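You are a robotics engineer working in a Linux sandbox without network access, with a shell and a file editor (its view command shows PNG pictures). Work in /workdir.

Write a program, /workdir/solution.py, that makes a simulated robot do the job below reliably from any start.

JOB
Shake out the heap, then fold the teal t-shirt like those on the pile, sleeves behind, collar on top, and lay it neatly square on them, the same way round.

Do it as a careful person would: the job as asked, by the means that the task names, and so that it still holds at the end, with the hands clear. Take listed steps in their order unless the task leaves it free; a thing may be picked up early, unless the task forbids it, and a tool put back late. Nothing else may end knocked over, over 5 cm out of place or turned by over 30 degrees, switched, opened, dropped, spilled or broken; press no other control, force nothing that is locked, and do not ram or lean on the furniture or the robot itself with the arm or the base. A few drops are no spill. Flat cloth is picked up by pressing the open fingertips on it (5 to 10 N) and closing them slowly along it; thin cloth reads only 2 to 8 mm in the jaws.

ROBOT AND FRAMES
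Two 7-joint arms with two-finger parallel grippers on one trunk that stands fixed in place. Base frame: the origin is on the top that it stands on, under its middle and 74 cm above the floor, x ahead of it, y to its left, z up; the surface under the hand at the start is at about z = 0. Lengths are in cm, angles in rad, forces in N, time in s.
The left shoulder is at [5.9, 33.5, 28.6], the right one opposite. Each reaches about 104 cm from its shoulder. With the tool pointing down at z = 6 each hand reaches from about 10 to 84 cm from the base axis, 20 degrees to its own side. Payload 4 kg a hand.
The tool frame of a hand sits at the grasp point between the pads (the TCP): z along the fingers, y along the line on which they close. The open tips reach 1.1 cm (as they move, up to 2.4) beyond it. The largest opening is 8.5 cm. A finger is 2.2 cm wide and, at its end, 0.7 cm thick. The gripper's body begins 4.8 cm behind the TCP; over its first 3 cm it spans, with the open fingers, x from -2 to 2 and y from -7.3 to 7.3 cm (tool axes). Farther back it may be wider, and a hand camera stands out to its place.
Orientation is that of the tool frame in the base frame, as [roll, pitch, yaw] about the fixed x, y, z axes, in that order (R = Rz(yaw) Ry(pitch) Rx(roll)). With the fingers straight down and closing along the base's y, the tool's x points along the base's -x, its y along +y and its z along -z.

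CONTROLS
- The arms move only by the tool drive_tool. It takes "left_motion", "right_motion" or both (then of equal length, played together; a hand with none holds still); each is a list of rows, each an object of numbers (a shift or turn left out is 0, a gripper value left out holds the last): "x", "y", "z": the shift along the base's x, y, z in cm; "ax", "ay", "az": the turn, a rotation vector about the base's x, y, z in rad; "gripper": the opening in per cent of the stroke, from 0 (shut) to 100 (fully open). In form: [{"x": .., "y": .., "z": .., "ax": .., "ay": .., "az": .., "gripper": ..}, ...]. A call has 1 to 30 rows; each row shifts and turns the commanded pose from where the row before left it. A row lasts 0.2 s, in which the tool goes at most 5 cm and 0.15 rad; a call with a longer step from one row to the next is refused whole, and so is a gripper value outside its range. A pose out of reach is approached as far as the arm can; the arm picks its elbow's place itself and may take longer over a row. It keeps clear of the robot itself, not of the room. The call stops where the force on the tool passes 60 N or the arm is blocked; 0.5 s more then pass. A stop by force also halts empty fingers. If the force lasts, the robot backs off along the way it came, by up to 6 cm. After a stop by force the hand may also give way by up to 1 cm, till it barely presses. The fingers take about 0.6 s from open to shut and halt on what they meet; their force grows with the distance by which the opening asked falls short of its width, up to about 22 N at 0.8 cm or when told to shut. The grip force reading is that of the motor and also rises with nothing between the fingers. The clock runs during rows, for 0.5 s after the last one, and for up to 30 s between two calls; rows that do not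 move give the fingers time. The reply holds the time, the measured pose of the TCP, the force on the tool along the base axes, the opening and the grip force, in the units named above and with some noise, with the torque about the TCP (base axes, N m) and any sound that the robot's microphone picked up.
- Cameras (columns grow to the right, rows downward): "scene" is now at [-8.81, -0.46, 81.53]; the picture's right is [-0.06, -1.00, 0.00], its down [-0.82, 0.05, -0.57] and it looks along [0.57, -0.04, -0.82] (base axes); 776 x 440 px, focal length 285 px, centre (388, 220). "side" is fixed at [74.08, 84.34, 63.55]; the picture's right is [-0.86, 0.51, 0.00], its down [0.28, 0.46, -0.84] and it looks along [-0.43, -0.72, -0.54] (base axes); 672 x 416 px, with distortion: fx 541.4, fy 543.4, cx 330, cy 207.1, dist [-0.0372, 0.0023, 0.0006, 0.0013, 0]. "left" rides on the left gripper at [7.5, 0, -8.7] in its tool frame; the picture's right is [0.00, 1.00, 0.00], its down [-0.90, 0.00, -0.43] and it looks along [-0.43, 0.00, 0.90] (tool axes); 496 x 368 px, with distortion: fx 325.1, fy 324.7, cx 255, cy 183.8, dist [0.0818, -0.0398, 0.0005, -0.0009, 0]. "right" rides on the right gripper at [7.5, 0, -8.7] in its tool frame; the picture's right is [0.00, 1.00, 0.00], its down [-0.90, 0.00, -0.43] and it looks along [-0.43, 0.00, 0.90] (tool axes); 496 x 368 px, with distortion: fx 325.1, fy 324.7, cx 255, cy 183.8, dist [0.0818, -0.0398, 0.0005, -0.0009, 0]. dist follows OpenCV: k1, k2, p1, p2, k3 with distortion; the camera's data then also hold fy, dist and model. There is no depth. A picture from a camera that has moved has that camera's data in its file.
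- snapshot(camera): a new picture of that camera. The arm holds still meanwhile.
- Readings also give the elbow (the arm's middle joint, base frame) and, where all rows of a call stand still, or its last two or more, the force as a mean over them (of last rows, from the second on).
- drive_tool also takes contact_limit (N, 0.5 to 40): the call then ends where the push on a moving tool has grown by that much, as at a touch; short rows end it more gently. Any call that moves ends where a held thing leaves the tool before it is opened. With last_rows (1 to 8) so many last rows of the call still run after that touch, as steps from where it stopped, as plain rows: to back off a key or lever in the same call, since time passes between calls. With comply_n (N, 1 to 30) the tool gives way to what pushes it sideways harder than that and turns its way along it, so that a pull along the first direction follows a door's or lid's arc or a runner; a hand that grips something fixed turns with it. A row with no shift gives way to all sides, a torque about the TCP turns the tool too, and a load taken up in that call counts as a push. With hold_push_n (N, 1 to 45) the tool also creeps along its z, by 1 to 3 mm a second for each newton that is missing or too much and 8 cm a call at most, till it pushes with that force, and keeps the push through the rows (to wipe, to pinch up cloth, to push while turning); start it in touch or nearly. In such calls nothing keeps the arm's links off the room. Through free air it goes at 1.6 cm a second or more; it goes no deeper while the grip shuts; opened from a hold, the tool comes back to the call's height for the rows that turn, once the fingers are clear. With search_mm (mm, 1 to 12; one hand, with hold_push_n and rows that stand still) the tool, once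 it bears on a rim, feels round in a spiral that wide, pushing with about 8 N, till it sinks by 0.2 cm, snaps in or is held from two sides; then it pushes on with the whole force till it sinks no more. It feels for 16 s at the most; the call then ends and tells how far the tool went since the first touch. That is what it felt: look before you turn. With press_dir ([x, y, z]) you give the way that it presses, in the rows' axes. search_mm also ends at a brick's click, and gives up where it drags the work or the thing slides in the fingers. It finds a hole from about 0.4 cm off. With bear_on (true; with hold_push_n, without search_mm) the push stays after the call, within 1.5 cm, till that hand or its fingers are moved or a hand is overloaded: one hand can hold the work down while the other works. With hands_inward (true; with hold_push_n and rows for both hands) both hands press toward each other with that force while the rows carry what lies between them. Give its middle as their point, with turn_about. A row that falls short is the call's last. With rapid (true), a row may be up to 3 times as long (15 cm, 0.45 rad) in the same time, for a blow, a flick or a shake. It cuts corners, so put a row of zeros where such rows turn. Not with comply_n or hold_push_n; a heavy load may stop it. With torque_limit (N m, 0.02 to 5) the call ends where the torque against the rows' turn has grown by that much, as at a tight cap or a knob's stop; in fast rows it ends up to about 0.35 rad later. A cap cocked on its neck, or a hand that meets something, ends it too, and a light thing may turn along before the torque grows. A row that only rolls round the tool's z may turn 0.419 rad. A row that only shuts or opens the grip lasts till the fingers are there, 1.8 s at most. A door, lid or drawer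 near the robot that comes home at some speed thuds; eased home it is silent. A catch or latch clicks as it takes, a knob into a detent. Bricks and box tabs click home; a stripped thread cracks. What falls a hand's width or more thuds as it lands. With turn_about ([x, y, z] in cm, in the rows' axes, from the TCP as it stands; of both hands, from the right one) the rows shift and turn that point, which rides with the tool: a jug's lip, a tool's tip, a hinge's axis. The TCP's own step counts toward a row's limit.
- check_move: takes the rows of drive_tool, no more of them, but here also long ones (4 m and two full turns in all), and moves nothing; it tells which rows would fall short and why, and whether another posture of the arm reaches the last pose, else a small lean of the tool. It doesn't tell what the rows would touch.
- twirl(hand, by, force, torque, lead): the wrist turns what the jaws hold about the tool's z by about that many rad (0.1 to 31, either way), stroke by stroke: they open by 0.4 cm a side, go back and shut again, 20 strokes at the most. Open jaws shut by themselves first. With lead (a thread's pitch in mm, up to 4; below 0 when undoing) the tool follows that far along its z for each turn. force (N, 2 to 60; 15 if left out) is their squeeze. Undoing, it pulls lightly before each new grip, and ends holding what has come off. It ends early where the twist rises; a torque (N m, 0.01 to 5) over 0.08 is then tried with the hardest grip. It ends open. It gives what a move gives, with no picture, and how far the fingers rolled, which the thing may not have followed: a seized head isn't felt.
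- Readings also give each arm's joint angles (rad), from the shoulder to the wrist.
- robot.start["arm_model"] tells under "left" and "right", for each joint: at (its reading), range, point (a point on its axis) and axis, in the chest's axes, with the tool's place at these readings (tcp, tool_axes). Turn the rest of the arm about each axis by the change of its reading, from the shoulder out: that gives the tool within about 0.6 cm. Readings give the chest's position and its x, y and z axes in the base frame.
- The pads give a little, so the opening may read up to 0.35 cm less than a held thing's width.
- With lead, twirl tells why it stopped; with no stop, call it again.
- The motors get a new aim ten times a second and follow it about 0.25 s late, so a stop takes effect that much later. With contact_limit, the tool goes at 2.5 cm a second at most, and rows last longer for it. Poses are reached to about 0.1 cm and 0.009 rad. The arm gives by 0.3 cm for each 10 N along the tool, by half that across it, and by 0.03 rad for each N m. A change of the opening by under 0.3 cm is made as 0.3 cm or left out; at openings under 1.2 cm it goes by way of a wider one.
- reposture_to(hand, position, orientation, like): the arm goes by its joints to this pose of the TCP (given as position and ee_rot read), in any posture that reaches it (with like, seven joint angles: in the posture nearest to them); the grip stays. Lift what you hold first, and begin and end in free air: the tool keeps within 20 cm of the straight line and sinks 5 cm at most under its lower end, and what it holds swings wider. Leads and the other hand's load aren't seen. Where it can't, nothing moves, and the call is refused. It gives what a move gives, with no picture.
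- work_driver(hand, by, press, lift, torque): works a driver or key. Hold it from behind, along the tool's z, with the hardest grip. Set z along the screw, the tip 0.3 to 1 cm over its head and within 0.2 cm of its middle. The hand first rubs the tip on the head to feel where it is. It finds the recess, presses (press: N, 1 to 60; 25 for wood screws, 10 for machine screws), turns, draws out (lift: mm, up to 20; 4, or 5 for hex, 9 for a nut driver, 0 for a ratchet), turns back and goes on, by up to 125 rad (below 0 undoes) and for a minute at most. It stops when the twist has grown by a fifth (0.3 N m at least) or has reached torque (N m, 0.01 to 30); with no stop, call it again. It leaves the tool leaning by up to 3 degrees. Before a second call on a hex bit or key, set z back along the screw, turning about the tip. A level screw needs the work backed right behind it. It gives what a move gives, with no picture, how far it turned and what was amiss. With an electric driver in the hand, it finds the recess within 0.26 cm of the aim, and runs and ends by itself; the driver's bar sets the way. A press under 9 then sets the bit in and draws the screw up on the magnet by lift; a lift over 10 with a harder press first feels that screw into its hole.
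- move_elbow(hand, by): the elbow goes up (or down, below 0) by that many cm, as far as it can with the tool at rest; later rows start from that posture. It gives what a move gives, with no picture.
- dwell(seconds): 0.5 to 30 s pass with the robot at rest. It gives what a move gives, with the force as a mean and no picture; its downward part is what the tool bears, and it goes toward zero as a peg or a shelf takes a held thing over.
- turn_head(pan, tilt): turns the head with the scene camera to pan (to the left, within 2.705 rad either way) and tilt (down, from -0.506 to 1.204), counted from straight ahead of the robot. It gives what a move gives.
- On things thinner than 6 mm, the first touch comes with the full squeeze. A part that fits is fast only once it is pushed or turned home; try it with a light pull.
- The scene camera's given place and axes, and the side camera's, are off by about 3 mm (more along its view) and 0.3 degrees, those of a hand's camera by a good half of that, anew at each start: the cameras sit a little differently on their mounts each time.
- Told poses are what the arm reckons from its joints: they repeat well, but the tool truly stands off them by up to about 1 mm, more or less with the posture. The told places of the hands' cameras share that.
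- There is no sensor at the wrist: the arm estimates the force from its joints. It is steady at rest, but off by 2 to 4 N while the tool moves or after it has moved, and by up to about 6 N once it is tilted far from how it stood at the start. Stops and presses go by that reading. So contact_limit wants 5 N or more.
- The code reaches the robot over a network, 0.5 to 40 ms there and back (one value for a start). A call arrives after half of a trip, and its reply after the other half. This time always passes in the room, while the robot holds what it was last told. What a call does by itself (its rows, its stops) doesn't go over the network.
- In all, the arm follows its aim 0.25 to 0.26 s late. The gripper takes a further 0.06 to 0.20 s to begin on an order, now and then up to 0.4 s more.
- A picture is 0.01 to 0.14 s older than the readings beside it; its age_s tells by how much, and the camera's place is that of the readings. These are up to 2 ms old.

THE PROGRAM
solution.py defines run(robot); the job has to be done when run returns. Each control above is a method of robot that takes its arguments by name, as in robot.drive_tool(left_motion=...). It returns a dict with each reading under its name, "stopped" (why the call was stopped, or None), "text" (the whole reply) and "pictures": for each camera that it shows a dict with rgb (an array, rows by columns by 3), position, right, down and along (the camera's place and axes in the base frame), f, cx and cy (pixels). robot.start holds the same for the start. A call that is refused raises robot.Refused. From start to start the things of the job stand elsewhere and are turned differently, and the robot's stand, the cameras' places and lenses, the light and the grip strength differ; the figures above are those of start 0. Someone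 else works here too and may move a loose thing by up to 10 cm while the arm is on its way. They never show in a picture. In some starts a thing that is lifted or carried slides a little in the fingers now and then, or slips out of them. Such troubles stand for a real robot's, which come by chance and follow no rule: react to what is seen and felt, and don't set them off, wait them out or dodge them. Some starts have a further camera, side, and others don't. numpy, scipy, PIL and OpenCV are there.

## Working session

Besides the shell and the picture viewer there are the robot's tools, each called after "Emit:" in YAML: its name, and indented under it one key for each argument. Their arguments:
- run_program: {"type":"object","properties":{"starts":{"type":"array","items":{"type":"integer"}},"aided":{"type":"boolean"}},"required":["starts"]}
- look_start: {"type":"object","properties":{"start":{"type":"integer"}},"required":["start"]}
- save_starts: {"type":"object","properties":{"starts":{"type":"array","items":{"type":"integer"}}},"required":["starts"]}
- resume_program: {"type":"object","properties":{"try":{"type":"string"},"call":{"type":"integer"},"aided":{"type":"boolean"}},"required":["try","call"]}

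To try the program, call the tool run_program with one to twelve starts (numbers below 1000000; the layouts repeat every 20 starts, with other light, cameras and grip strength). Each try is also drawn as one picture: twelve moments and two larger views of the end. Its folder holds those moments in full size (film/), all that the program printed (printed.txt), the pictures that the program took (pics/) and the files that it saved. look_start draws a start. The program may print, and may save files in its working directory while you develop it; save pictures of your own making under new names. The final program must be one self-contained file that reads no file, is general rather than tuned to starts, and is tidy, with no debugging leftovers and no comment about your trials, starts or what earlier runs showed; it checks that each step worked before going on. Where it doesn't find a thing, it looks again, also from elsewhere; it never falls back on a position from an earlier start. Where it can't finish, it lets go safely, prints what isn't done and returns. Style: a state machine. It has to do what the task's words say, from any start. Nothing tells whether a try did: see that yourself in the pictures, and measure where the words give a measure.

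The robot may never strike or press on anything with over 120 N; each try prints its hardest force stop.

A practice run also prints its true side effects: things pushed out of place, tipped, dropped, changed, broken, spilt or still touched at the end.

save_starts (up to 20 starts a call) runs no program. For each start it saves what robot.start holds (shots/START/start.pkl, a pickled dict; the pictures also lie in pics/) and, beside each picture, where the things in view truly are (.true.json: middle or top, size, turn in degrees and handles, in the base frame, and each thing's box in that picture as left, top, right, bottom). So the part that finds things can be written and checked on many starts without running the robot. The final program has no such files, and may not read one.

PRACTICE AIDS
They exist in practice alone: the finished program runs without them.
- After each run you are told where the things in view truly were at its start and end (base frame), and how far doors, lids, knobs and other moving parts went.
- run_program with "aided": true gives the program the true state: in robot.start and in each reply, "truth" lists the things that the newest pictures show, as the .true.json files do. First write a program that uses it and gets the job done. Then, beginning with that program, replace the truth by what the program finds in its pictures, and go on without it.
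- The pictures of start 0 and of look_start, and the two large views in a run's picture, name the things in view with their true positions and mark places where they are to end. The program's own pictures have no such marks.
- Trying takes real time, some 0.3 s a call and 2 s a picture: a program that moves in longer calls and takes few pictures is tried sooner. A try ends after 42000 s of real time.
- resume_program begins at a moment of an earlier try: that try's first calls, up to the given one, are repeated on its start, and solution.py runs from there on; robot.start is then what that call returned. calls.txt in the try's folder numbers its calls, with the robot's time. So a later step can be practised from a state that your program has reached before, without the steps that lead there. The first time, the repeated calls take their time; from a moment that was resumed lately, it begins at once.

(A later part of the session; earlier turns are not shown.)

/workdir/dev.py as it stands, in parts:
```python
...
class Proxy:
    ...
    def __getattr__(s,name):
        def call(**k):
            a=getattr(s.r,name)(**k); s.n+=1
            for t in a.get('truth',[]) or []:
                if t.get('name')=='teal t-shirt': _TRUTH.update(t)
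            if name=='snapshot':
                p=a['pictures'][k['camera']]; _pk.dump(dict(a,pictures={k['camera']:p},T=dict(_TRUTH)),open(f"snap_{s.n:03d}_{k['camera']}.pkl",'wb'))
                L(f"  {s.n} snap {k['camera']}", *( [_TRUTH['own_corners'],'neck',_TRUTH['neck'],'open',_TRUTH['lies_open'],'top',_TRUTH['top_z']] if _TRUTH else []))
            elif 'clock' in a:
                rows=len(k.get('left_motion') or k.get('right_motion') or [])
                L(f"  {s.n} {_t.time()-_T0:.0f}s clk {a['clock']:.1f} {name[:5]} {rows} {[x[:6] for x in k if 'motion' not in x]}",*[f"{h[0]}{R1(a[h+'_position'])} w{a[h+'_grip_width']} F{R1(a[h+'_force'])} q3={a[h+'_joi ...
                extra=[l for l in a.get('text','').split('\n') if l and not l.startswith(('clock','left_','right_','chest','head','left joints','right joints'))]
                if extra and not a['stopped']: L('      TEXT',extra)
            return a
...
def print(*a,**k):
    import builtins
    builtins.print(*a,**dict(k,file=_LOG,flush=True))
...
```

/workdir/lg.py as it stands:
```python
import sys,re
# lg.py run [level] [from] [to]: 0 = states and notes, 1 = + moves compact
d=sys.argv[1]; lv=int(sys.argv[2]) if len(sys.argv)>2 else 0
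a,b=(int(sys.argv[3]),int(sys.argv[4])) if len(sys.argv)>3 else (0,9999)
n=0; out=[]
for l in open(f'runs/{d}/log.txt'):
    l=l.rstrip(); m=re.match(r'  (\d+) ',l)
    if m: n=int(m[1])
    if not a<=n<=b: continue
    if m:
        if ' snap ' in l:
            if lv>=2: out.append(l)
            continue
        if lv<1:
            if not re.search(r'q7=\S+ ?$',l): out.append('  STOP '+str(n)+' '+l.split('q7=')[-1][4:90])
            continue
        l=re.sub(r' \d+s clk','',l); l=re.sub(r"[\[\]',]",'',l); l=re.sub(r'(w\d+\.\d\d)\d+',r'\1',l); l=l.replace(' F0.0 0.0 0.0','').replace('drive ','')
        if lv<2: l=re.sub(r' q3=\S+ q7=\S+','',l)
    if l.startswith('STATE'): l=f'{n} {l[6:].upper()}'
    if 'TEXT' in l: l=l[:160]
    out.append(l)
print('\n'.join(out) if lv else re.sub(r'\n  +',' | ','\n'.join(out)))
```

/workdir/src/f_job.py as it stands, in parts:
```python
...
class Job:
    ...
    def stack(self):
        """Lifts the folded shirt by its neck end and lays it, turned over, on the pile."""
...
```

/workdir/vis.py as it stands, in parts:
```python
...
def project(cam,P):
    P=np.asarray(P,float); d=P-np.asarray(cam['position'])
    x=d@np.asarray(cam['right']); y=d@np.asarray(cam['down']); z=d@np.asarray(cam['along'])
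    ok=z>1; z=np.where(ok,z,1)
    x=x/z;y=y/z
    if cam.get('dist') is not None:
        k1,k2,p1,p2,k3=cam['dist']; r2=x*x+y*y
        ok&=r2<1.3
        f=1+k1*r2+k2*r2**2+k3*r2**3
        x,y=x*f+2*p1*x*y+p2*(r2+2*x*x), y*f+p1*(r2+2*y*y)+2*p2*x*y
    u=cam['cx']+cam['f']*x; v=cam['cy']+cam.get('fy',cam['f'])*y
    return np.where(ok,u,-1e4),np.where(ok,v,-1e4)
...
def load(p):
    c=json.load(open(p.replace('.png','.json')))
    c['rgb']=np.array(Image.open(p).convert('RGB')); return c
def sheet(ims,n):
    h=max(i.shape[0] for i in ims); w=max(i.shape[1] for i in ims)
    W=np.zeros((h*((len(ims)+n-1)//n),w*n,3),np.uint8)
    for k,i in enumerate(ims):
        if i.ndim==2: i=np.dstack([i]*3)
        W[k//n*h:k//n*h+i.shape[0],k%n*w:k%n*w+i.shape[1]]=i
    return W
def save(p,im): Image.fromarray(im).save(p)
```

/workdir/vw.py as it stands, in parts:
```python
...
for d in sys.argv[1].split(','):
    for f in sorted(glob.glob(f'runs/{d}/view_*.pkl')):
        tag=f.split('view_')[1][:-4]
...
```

View /workdir/v/a.png

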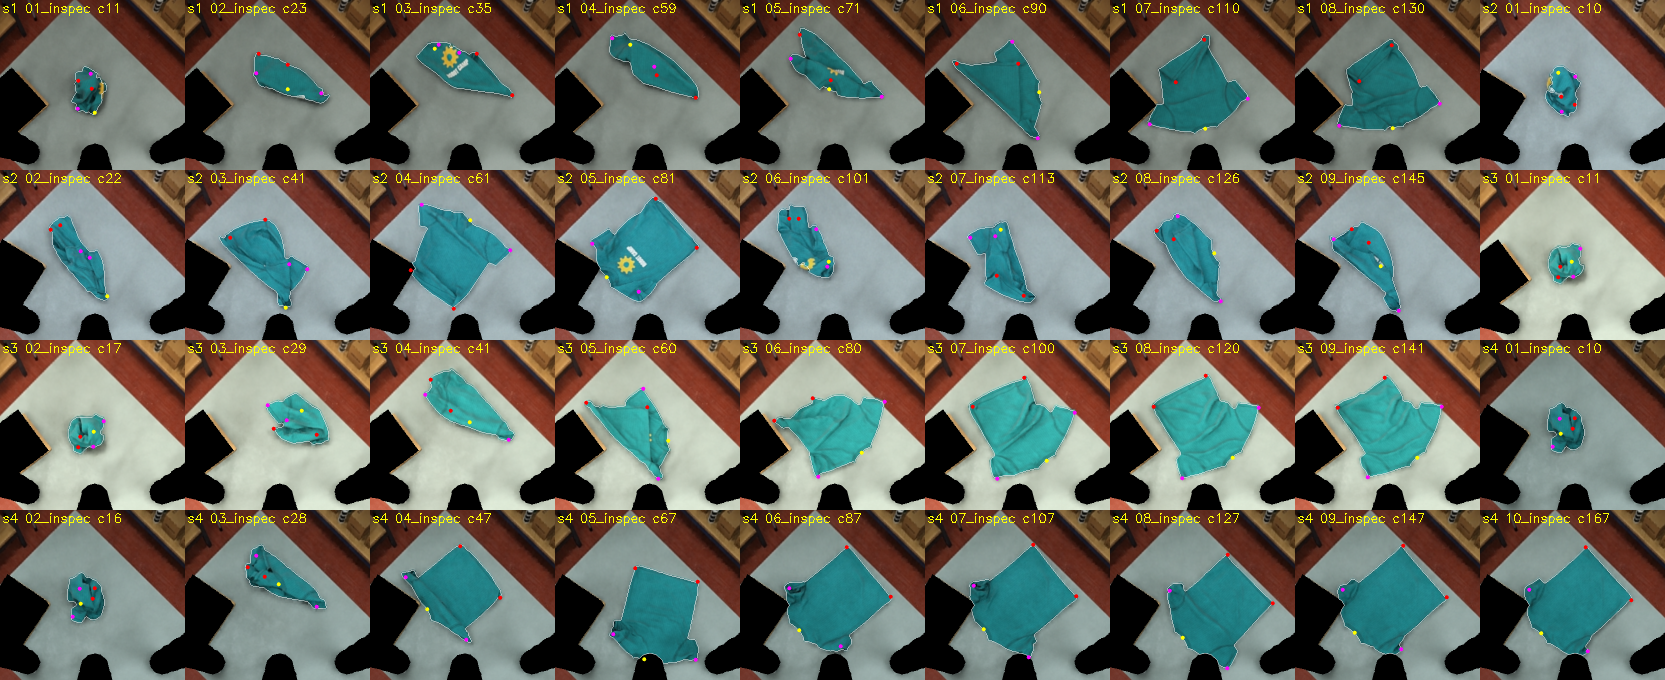

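```bash
cd /workdir; cat > vs.py <<'E'
import sys,glob,pickle
from vis import *
# vs.py batch starts(all or 1,2) after-states ncols scale : views that follow given states
ims=[]
ds=sorted(glob.glob(f'runs/{sys.argv[1]}_start*'),key=lambda d:int(d.split('start')[1]))
if sys.argv[2]!='all': ds=[d for d in ds if d.split('start')[1] in sys.argv[2].split(',')]
for d in ds:
    for f in sorted(glob.glob(f'{d}/view_*.pkl')):
        v=pickle.load(open(f,'rb')); h=[x for x in v['hist'] if x!='let_go']
        if h[-2] not in sys.argv[3].split(','): continue
        im=v['colour'].astype(np.float32); 
        if v['shirt'] is not None: im*=min(150/np.median(im[v['shirt']][:,1]),1.8)
        im=np.clip(im,0,255).astype(np.uint8); im[~v['seen']]//=3
        if v['T']:
            for k,p in enumerate(v['T']['own_corners']+[v['T']['neck']]):
                cv2.circle(im,(int((p[1]+75)*4),int((p[0]+15)*4)),3,[(255,0,0),(255,0,0),(255,0,255),(255,0,255),(255,255,0)][k],-1)
        im=np.ascontiguousarray(im[60:360,150:450][::-1,::-1]); sc=float(sys.argv[5])
        im=cv2.resize(im,None,fx=sc,fy=sc,interpolation=cv2.INTER_AREA if sc<1 else cv2.INTER_CUBIC)
        cv2.putText(im,f"s{d.split('start')[1]} #{f.split('view_')[1][:2]} {h[-2][:9]}{'!' if v['hist'][-2]=='let_go' else ''} c{v['call']} {v['T'].get('lies_open','')}",(2,12),0,0.42,(255,255,0),1); ims.append(im)
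save('v/a.png',sheet(ims,int(sys.argv[4]))); print(len(ims))
E
python vs.py 010 all smooth,pull 7 0.85; cp v/a.png v/b.png; python vs.py 010 all spread 9 0.66
```

```text
21
36
```

View /workdir/v/b.png

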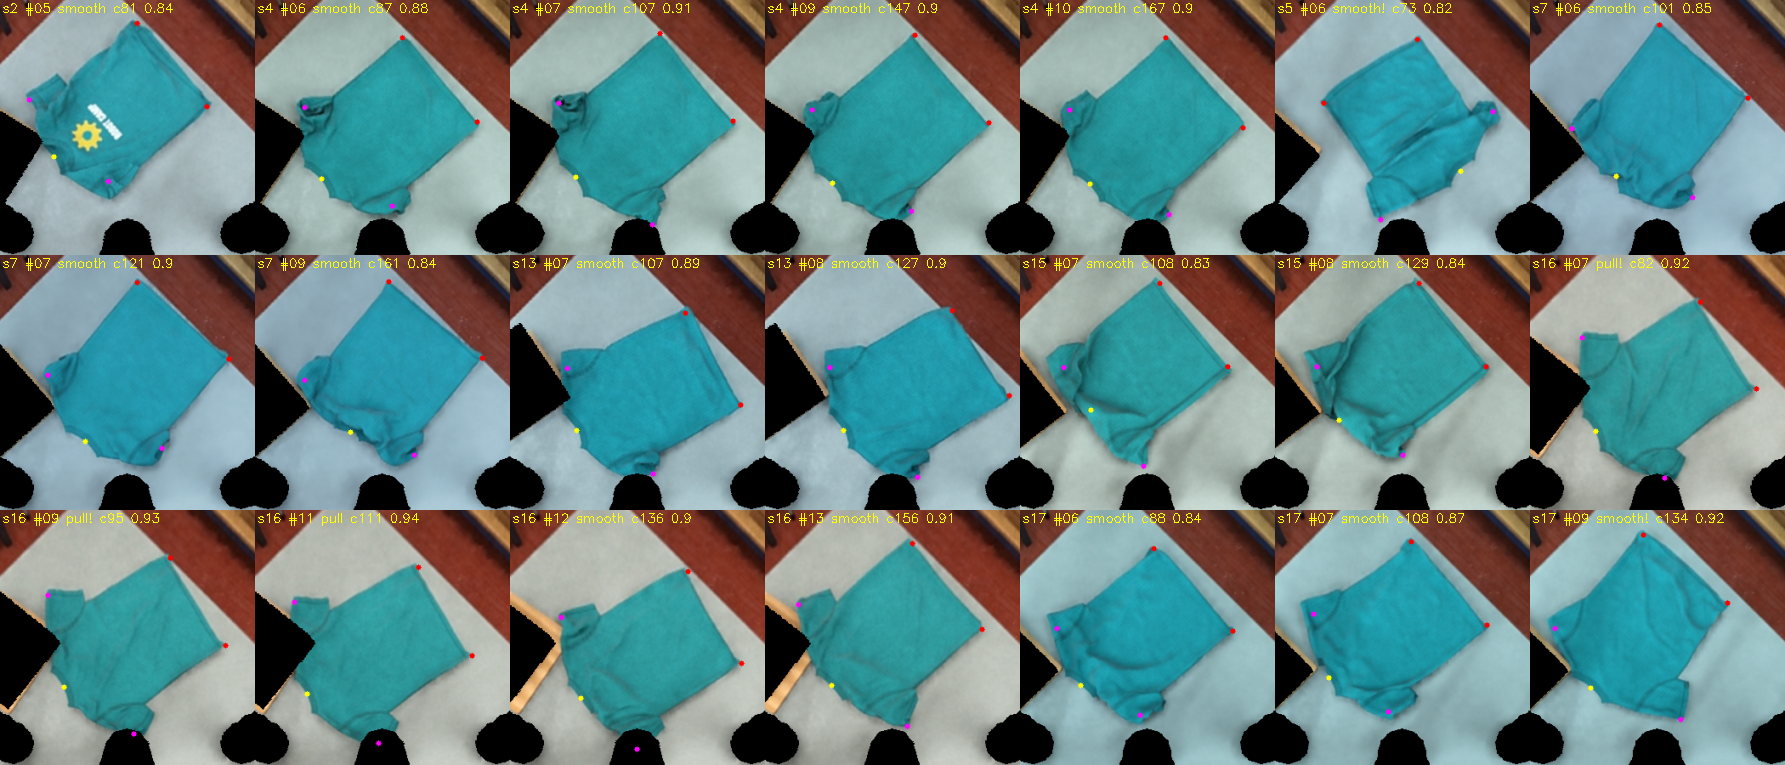

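View /workdir/v/a.png

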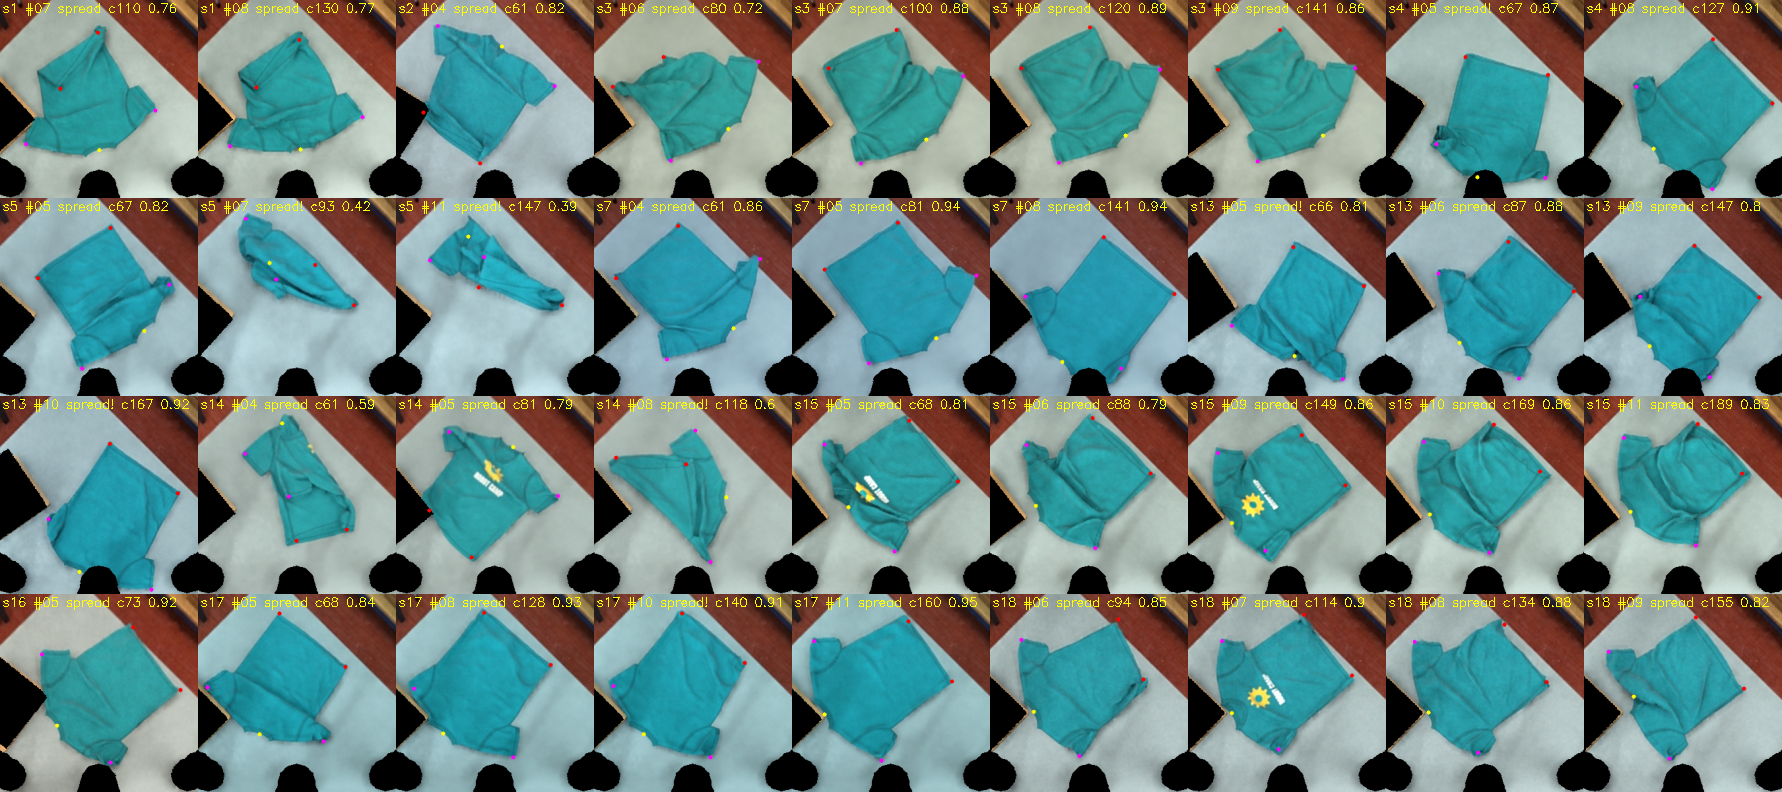

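```bash
cd /workdir; python lg.py 010_start17 1 158 210 | cut -c1-210; python - <<'E'
from vis import *
import glob
fs=sorted(glob.glob('runs/010_start17/pics/*.png')); print([f.split('/')[-1][:-4] for f in fs][-26:])
E
python vs.py 010 17 inspect,fold_first_side,fold_second_side,fold_half 4 1.4
```

```text
  158 269.1 9 rapid l42.1 44.2 30.4 w8.47 F0.2 0.3 1.6 r42.1 -44.0 30.5 w8.47 F-3.4 -0.4 2.6
  shirt area 1756 long 55.2
  fits ['c0.77 o0.93 e4', 'c4.98 o0.78 e55'] [41.1, 6.3] 122.1
  fits ['c0.77 o0.93 e4', 'c4.98 o0.78 e55'] [41.1, 6.3] 122.1
  DEV: late, fold now
160 FOLD_FIRST_SIDE
  161 271.3 6 rapid l32.7 15.6 58.9 w8.47 F1.4 0.0 -0.3 r42.0 -44.0 30.5 w8.47 F-3.8 -0.4 2.6
  shirt area 1760 long 55.2
  fits ['c0.84 o0.93 e4', 'c4.91 o0.78 e55'] [40.9, 6.0] 122.1
  ease 9.0
  163 275.6 11 rapid l56.6 28.1 3.2 w3.61 F0.7 -0.7 -1.0 r65.0 -4.8 3.1 w3.61 F-2.3 -0.8 1.5
  164 287.9 7 hold_p press_ l56.7 28.0 2.6 w0.29 F0.9 -0.2 7.0 r65.1 -4.8 2.7 w0.55 F-4.0 -1.0 6.0
  165 291.9 17  l33.3 13.5 3.5 w0.24 F0.3 1.0 0.4 r58.8 -8.4 3.6 w0.29 F-0.6 2.1 1.5
  168 293.8 5  l30.7 12.0 10.6 w3.23 F1.2 -0.1 -0.8 r56.3 -10.0 10.7 w3.28 F-1.0 1.7 0.4
168 FOLD_SECOND_SIDE
  169 296.2 7 rapid l41.9 44.2 30.3 w8.51 F0.4 0.9 -1.0 r24.8 -1.0 58.8 w8.51 F-1.0 1.1 0.2
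  shirt area 1354 long 52.4
  edge 1 [11.7, 10.5]
  ease 3.2
  171 299.2 11 rapid l13.9 4.3 3.0 w3.61 F0.4 0.4 -0.2 r41.4 -20.7 3.0 w3.61 F-1.4 1.4 1.9
  172 302.6 7 hold_p press_ l14.0 4.3 2.6 w0.4 F0.9 0.6 6.1 r41.5 -20.6 2.7 w0.35 F-1.3 1.6 5.6
  173 306.1 15  l36.0 17.8 3.7 w0.4 F0.0 0.0 0.4 r48.2 -16.3 3.8 w0.33 F-1.6 -0.2 2.1
  176 308.4 5  l38.6 19.4 10.8 w3.19 F-0.6 -0.1 0.4 r50.8 -14.8 10.9 w3.23 F-1.9 1.9 2.5
176 FOLD_HALF
  177 311.4 5 rapid l38.5 9.2 46.9 w8.51 F-0.8 0.4 -0.5 r41.9 -44.0 30.4 w8.51 F-2.5 2.3 5.8
  shirt area 956 long 50.5
  edge 1 [11.8, 9.4]
  edge -1 [10.1, 10.3]
  ease 1.1
  179 315.0 11 rapid l60.8 -8.8 3.1 w3.87 F0.7 0.1 -0.8 r47.7 -18.8 3.1 w3.87 F-2.4 2.6 1.8
  180 323.9 7 hold_p press_ l60.8 -8.7 2.7 w0.33 F-0.3 1.5 5.8 r47.8 -18.7 2.8 w0.29 F-1.3 2.9 5.0
  181 330.0 24  l37.4 26.2 4.0 w0.33 F1.5 1.4 0.5 r23.6 17.5 4.1 w0.24 F-2.7 0.3 0.9
  184 331.9 5  l35.5 28.6 11.0 w3.19 F0.5 0.6 -0.3 r22.0 20.2 11.2 w3.23 F-1.8 1.8 1.3
184 STACK
  185 335.3 9 rapid l42.0 43.9 30.2 w8.51 F1.1 0.3 0.6 r42.0 -43.9 30.3 w8.51 F-2.0 1.8 1.3
  187 337.9 6 rapid l32.5 22.1 40.7 w8.51 F-1.1 0.7 -0.3 r42.0 -44.0 30.3 w8.51 F-2.2 1.8 1.0
  shirt area 516 long 29.5
  ease 1.0
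  189 342.4 13 rapid l36.6 27.4 3.4 w5.13 F1.1 -0.9 -0.4 r22.6 18.9 3.6 w5.13 F-3.1 1.7 1.1
  190 351.3 7 hold_p press_ l36.7 27.4 2.8 w0.55 F1.9 -0.1 6.0 r22.7 18.9 2.9 w0.48 F-4.0 0.0 6.6
  191 354.6 14  l48.2 8.6 35.0 w0.2 F1.5 -0.3 0.1 r34.5 -0.0 35.1 w0.24 F-0.8 -0.6 1.3
  194 358.2 14  l33.8 47.5 33.0 w0.2 F0.7 -0.3 -1.0 r23.2 35.0 32.3 w0.24 F-3.3 0.5 -1.5
  197 362.8 20  l39.8 41.6 8.7 w0.15 F1.1 0.7 -0.5 r28.3 30.0 8.7 w0.24 F-3.7 0.9 0.1
  200 365.5 8  l41.6 39.3 16.3 w3.37 F1.4 0.1 0.4 r30.4 28.0 16.3 w3.43 F-3.5 0.9 1.6
200 CHECK_STACK
  201 368.8 10 rapid l26.6 37.1 46.8 w8.51 F0.3 1.4 -0.5 r41.9 -44.0 30.3 w8.51 F-1.7 2.1 -0.6
  203 372.0 7 rapid l41.8 44.1 30.3 w8.51 F1.5 -1.2 0.0 r41.9 -44.0 30.3 w8.51 F-1.5 2.2 -0.6
  204 378.8 repos 0 hand positi like orient l42.0 43.9 30.4 w8.51 F0.3 1.0 -0.1 r41.8 -44.0 30.3 w8.51 F-1.8 2.0 -0.7
END survey inspect shake let_go inspect shake inspect stretch inspect spread inspect smooth inspect smooth inspect spread inspect smooth let_go inspect spread let_go inspect spread inspect fold_first_side fold_
['164_scene', '165_scene', '167_side', '168_scene', '170_side', '171_scene', '174_left', '175_scene', '177_left', '182_side', '183_scene', '186_right', '190_side', '191_scene', '194_left', '199_side', '200_scene', '203_left', '205_left', '210_side', '211_scene', '213_side', '214_scene', '216_side', '217_scene', '220_left']
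4
```

View /workdir/v/a.png

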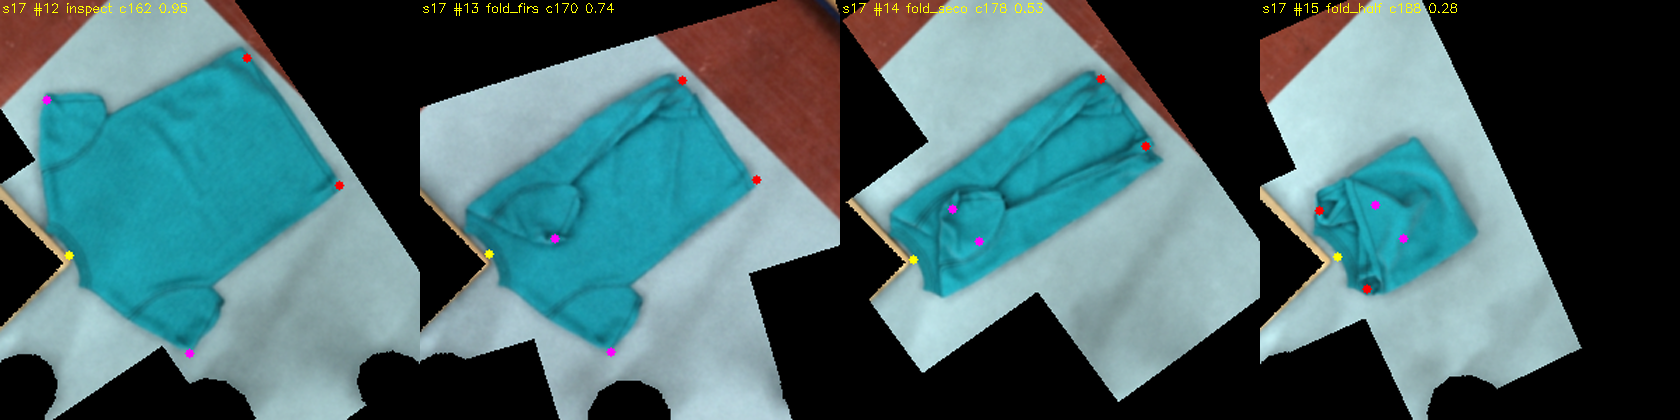

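```bash
cd /workdir; cat > pk.py <<'E'
import sys,glob
from vis import *
# pk.py run ncols size n1,n2,.. [x y z]: crops of the numbered pictures round a point
d=sys.argv[1]; P=np.array([float(a) for a in sys.argv[5:8]] or [38,10,10]); R=float(sys.argv[8]) if len(sys.argv)>8 else 32; S=int(sys.argv[3]); ims=[]
for n in sys.argv[4].split(','):
    dd=d
    if ':' in n: dd=d.split('start')[0]+'start'+n.split(':')[0]; n=n.split(':')[1]
    f=glob.glob(f'runs/{dd}/pics/{int(n):03d}_*.png')[0]; c=load(f); u,v=project(c,P); r=c['f']*R/np.linalg.norm(P-c['position'])
    M=np.array([[S/2/r,0,S/2-u*S/2/r],[0,S/2/r,S/2-v*S/2/r]]); im=cv2.warpAffine(c['rgb'],M,(S,S),flags=cv2.INTER_CUBIC)
    cv2.putText(im,'s'+dd.split('start')[1]+' '+f.split('/')[-1][:-4],(2,14),0,0.5,(255,255,0),1); ims.append(im)
save('v/a.png',sheet(ims,int(sys.argv[2])))
E
python pk.py 010_start17 4 400 199,205,210,211,213,216,217,220 33 30 12 30
```

```text
(no output)
```

View /workdir/v/a.png

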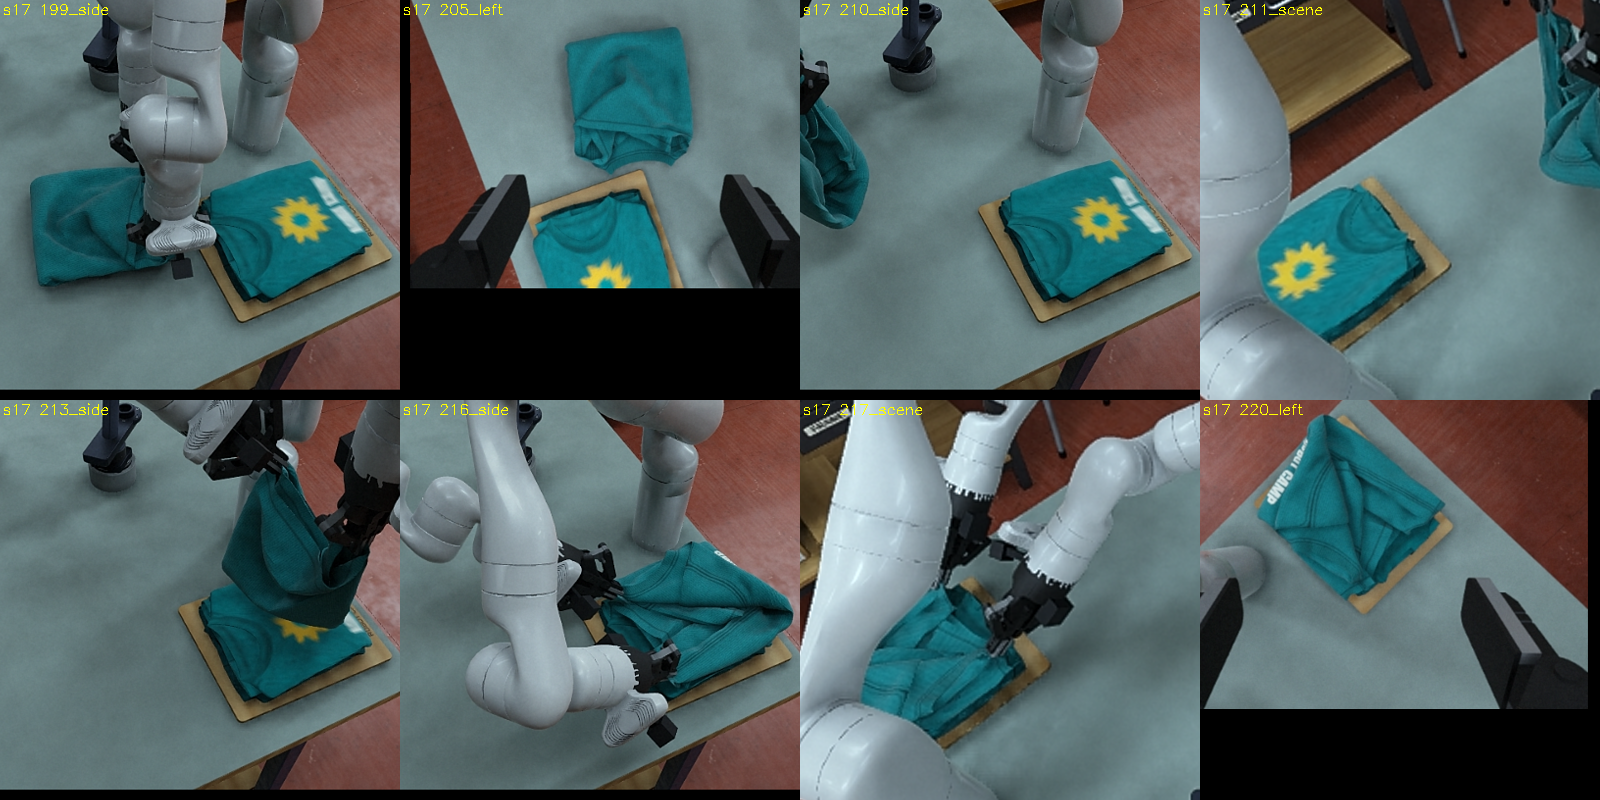

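```bash
cd /workdir; cat > hg.py <<'E'
import sys,glob,pickle,re
from vis import *
# hg.py batch state ncols scale [starts]: hanging views (the program's scene picture in that state), flattened on the plane x=44
ims=[]
for d in sorted(glob.glob(f'runs/{sys.argv[1]}_start*'),key=lambda d:int(d.split('start')[1])):
    if len(sys.argv)>5 and d.split('start')[1] not in sys.argv[5].split(','): continue
    st=None
    for l in open(d+'/log.txt'):
        if l.startswith('STATE'): st=l.split()[1]
        m=re.match(r'  (\d+) snap scene',l)
        if m and st==sys.argv[2]:
            a=pickle.load(open(f'{d}/snap_{int(m[1]):03d}_scene.pkl','rb')); c=a['pictures']['scene']; s=float(sys.argv[4])
            Y,Z=np.meshgrid(np.arange(32,-32,-1/s),np.arange(58,-2,-1/s)); u,v=project(c,np.stack([np.full_like(Y,44),Y,Z],-1))
            im=cv2.remap(c['rgb'],u.astype(np.float32),v.astype(np.float32),cv2.INTER_CUBIC); im=np.clip(im*1.5,0,255).astype(np.uint8)
            for k,p in enumerate(a['T']['own_corners']+[a['T']['neck']]): cv2.circle(im,(int((32-p[1])*s),int((58-p[2])*s)),3,[(255,0,0),(255,0,0),(255,0,255),(255,0,255),(255,255,0)][k],-1)
            cv2.putText(im,f"s{d.split('start')[1]} c{m[1]}",(2,12),0,0.42,(255,255,0),1); ims.append(im)
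save('v/a.png',sheet(ims,int(sys.argv[3]))); print(len(ims))
E
python hg.py 010 smooth 8 3.3; cp v/a.png v/b.png; python hg.py 010 spread 9 3 1,3,4,7,15,16,17,18
```

```text
16
24
```

View /workdir/v/b.png

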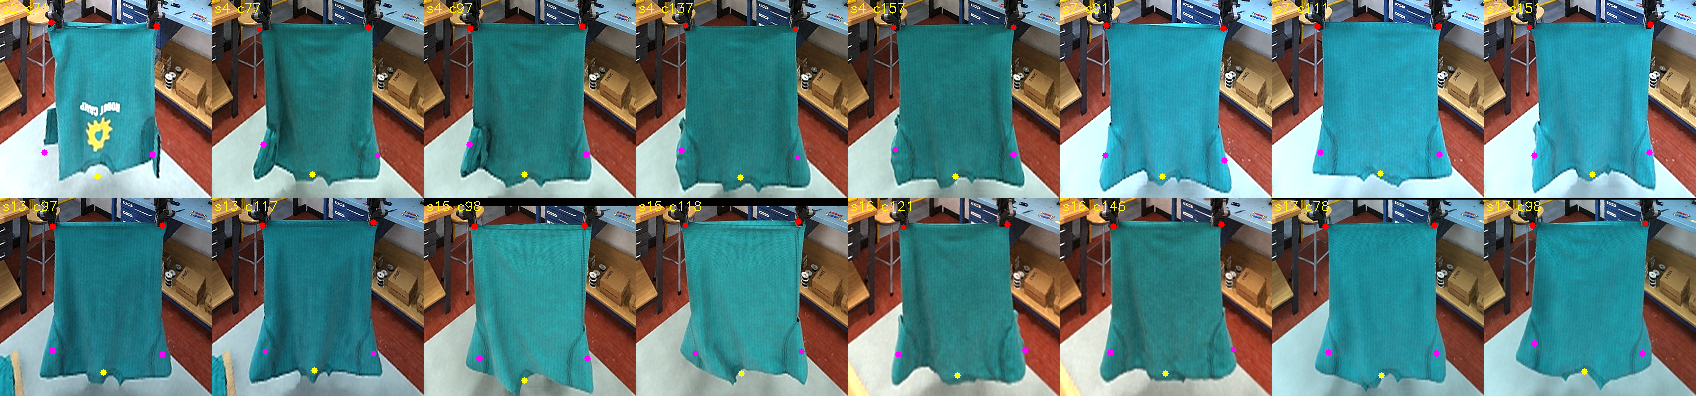

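View /workdir/v/a.png

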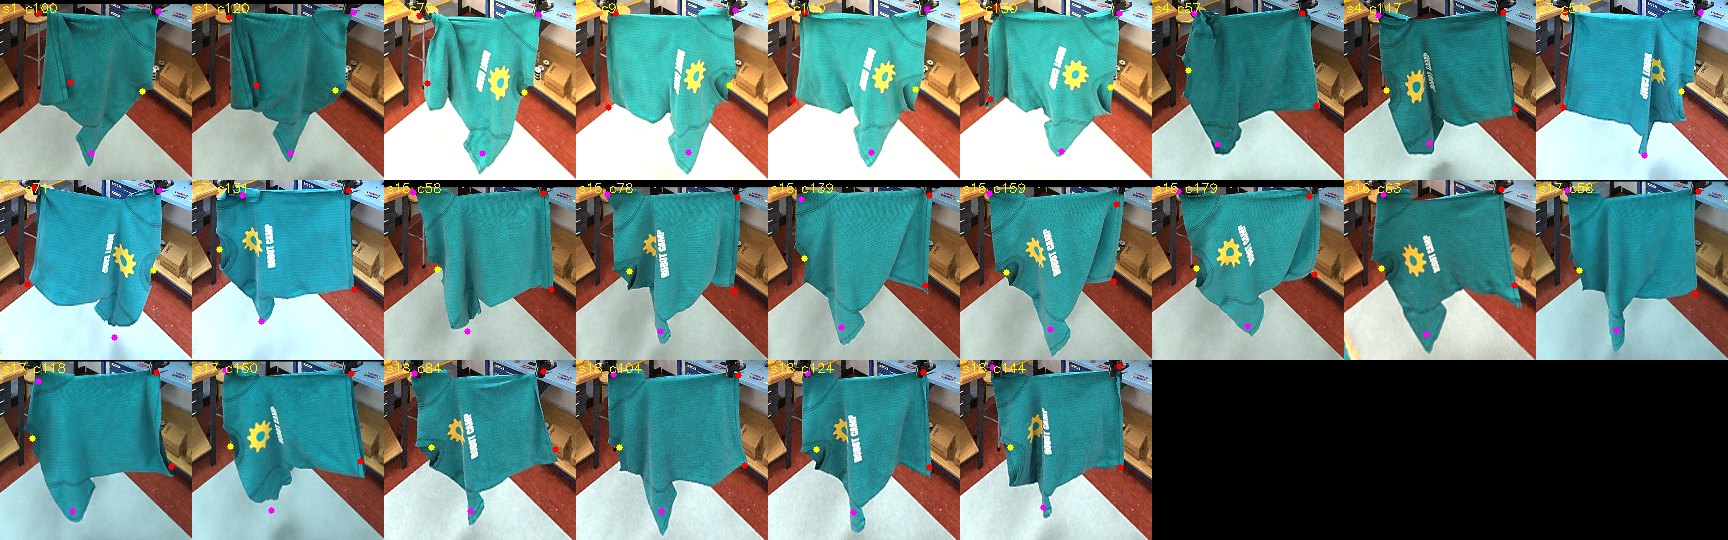

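```bash
cd /workdir && ls && wc -l src/*.py dev.py
```

```text
dev.py
dry.py
exp.py
hg.py
kin.py
lg.py
lib.py
mk.sh
mock.py
mock0.py
pics
pk.py
runs
setvar.py
sh.py
shots
solution.py
src
src_008
src_010
start0
t1.py
t2.py
t3.py
t4.py
t5.py
t6.py
t7.py
t8.py
v
vis.py
vs.py
vw.py
  196 src/a_geo.py
  176 src/b_see.py
  192 src/c_shirt.py
  234 src/d_arms.py
  247 src/e_plan.py
  427 src/f_job.py
   94 dev.py
 1566 total
```

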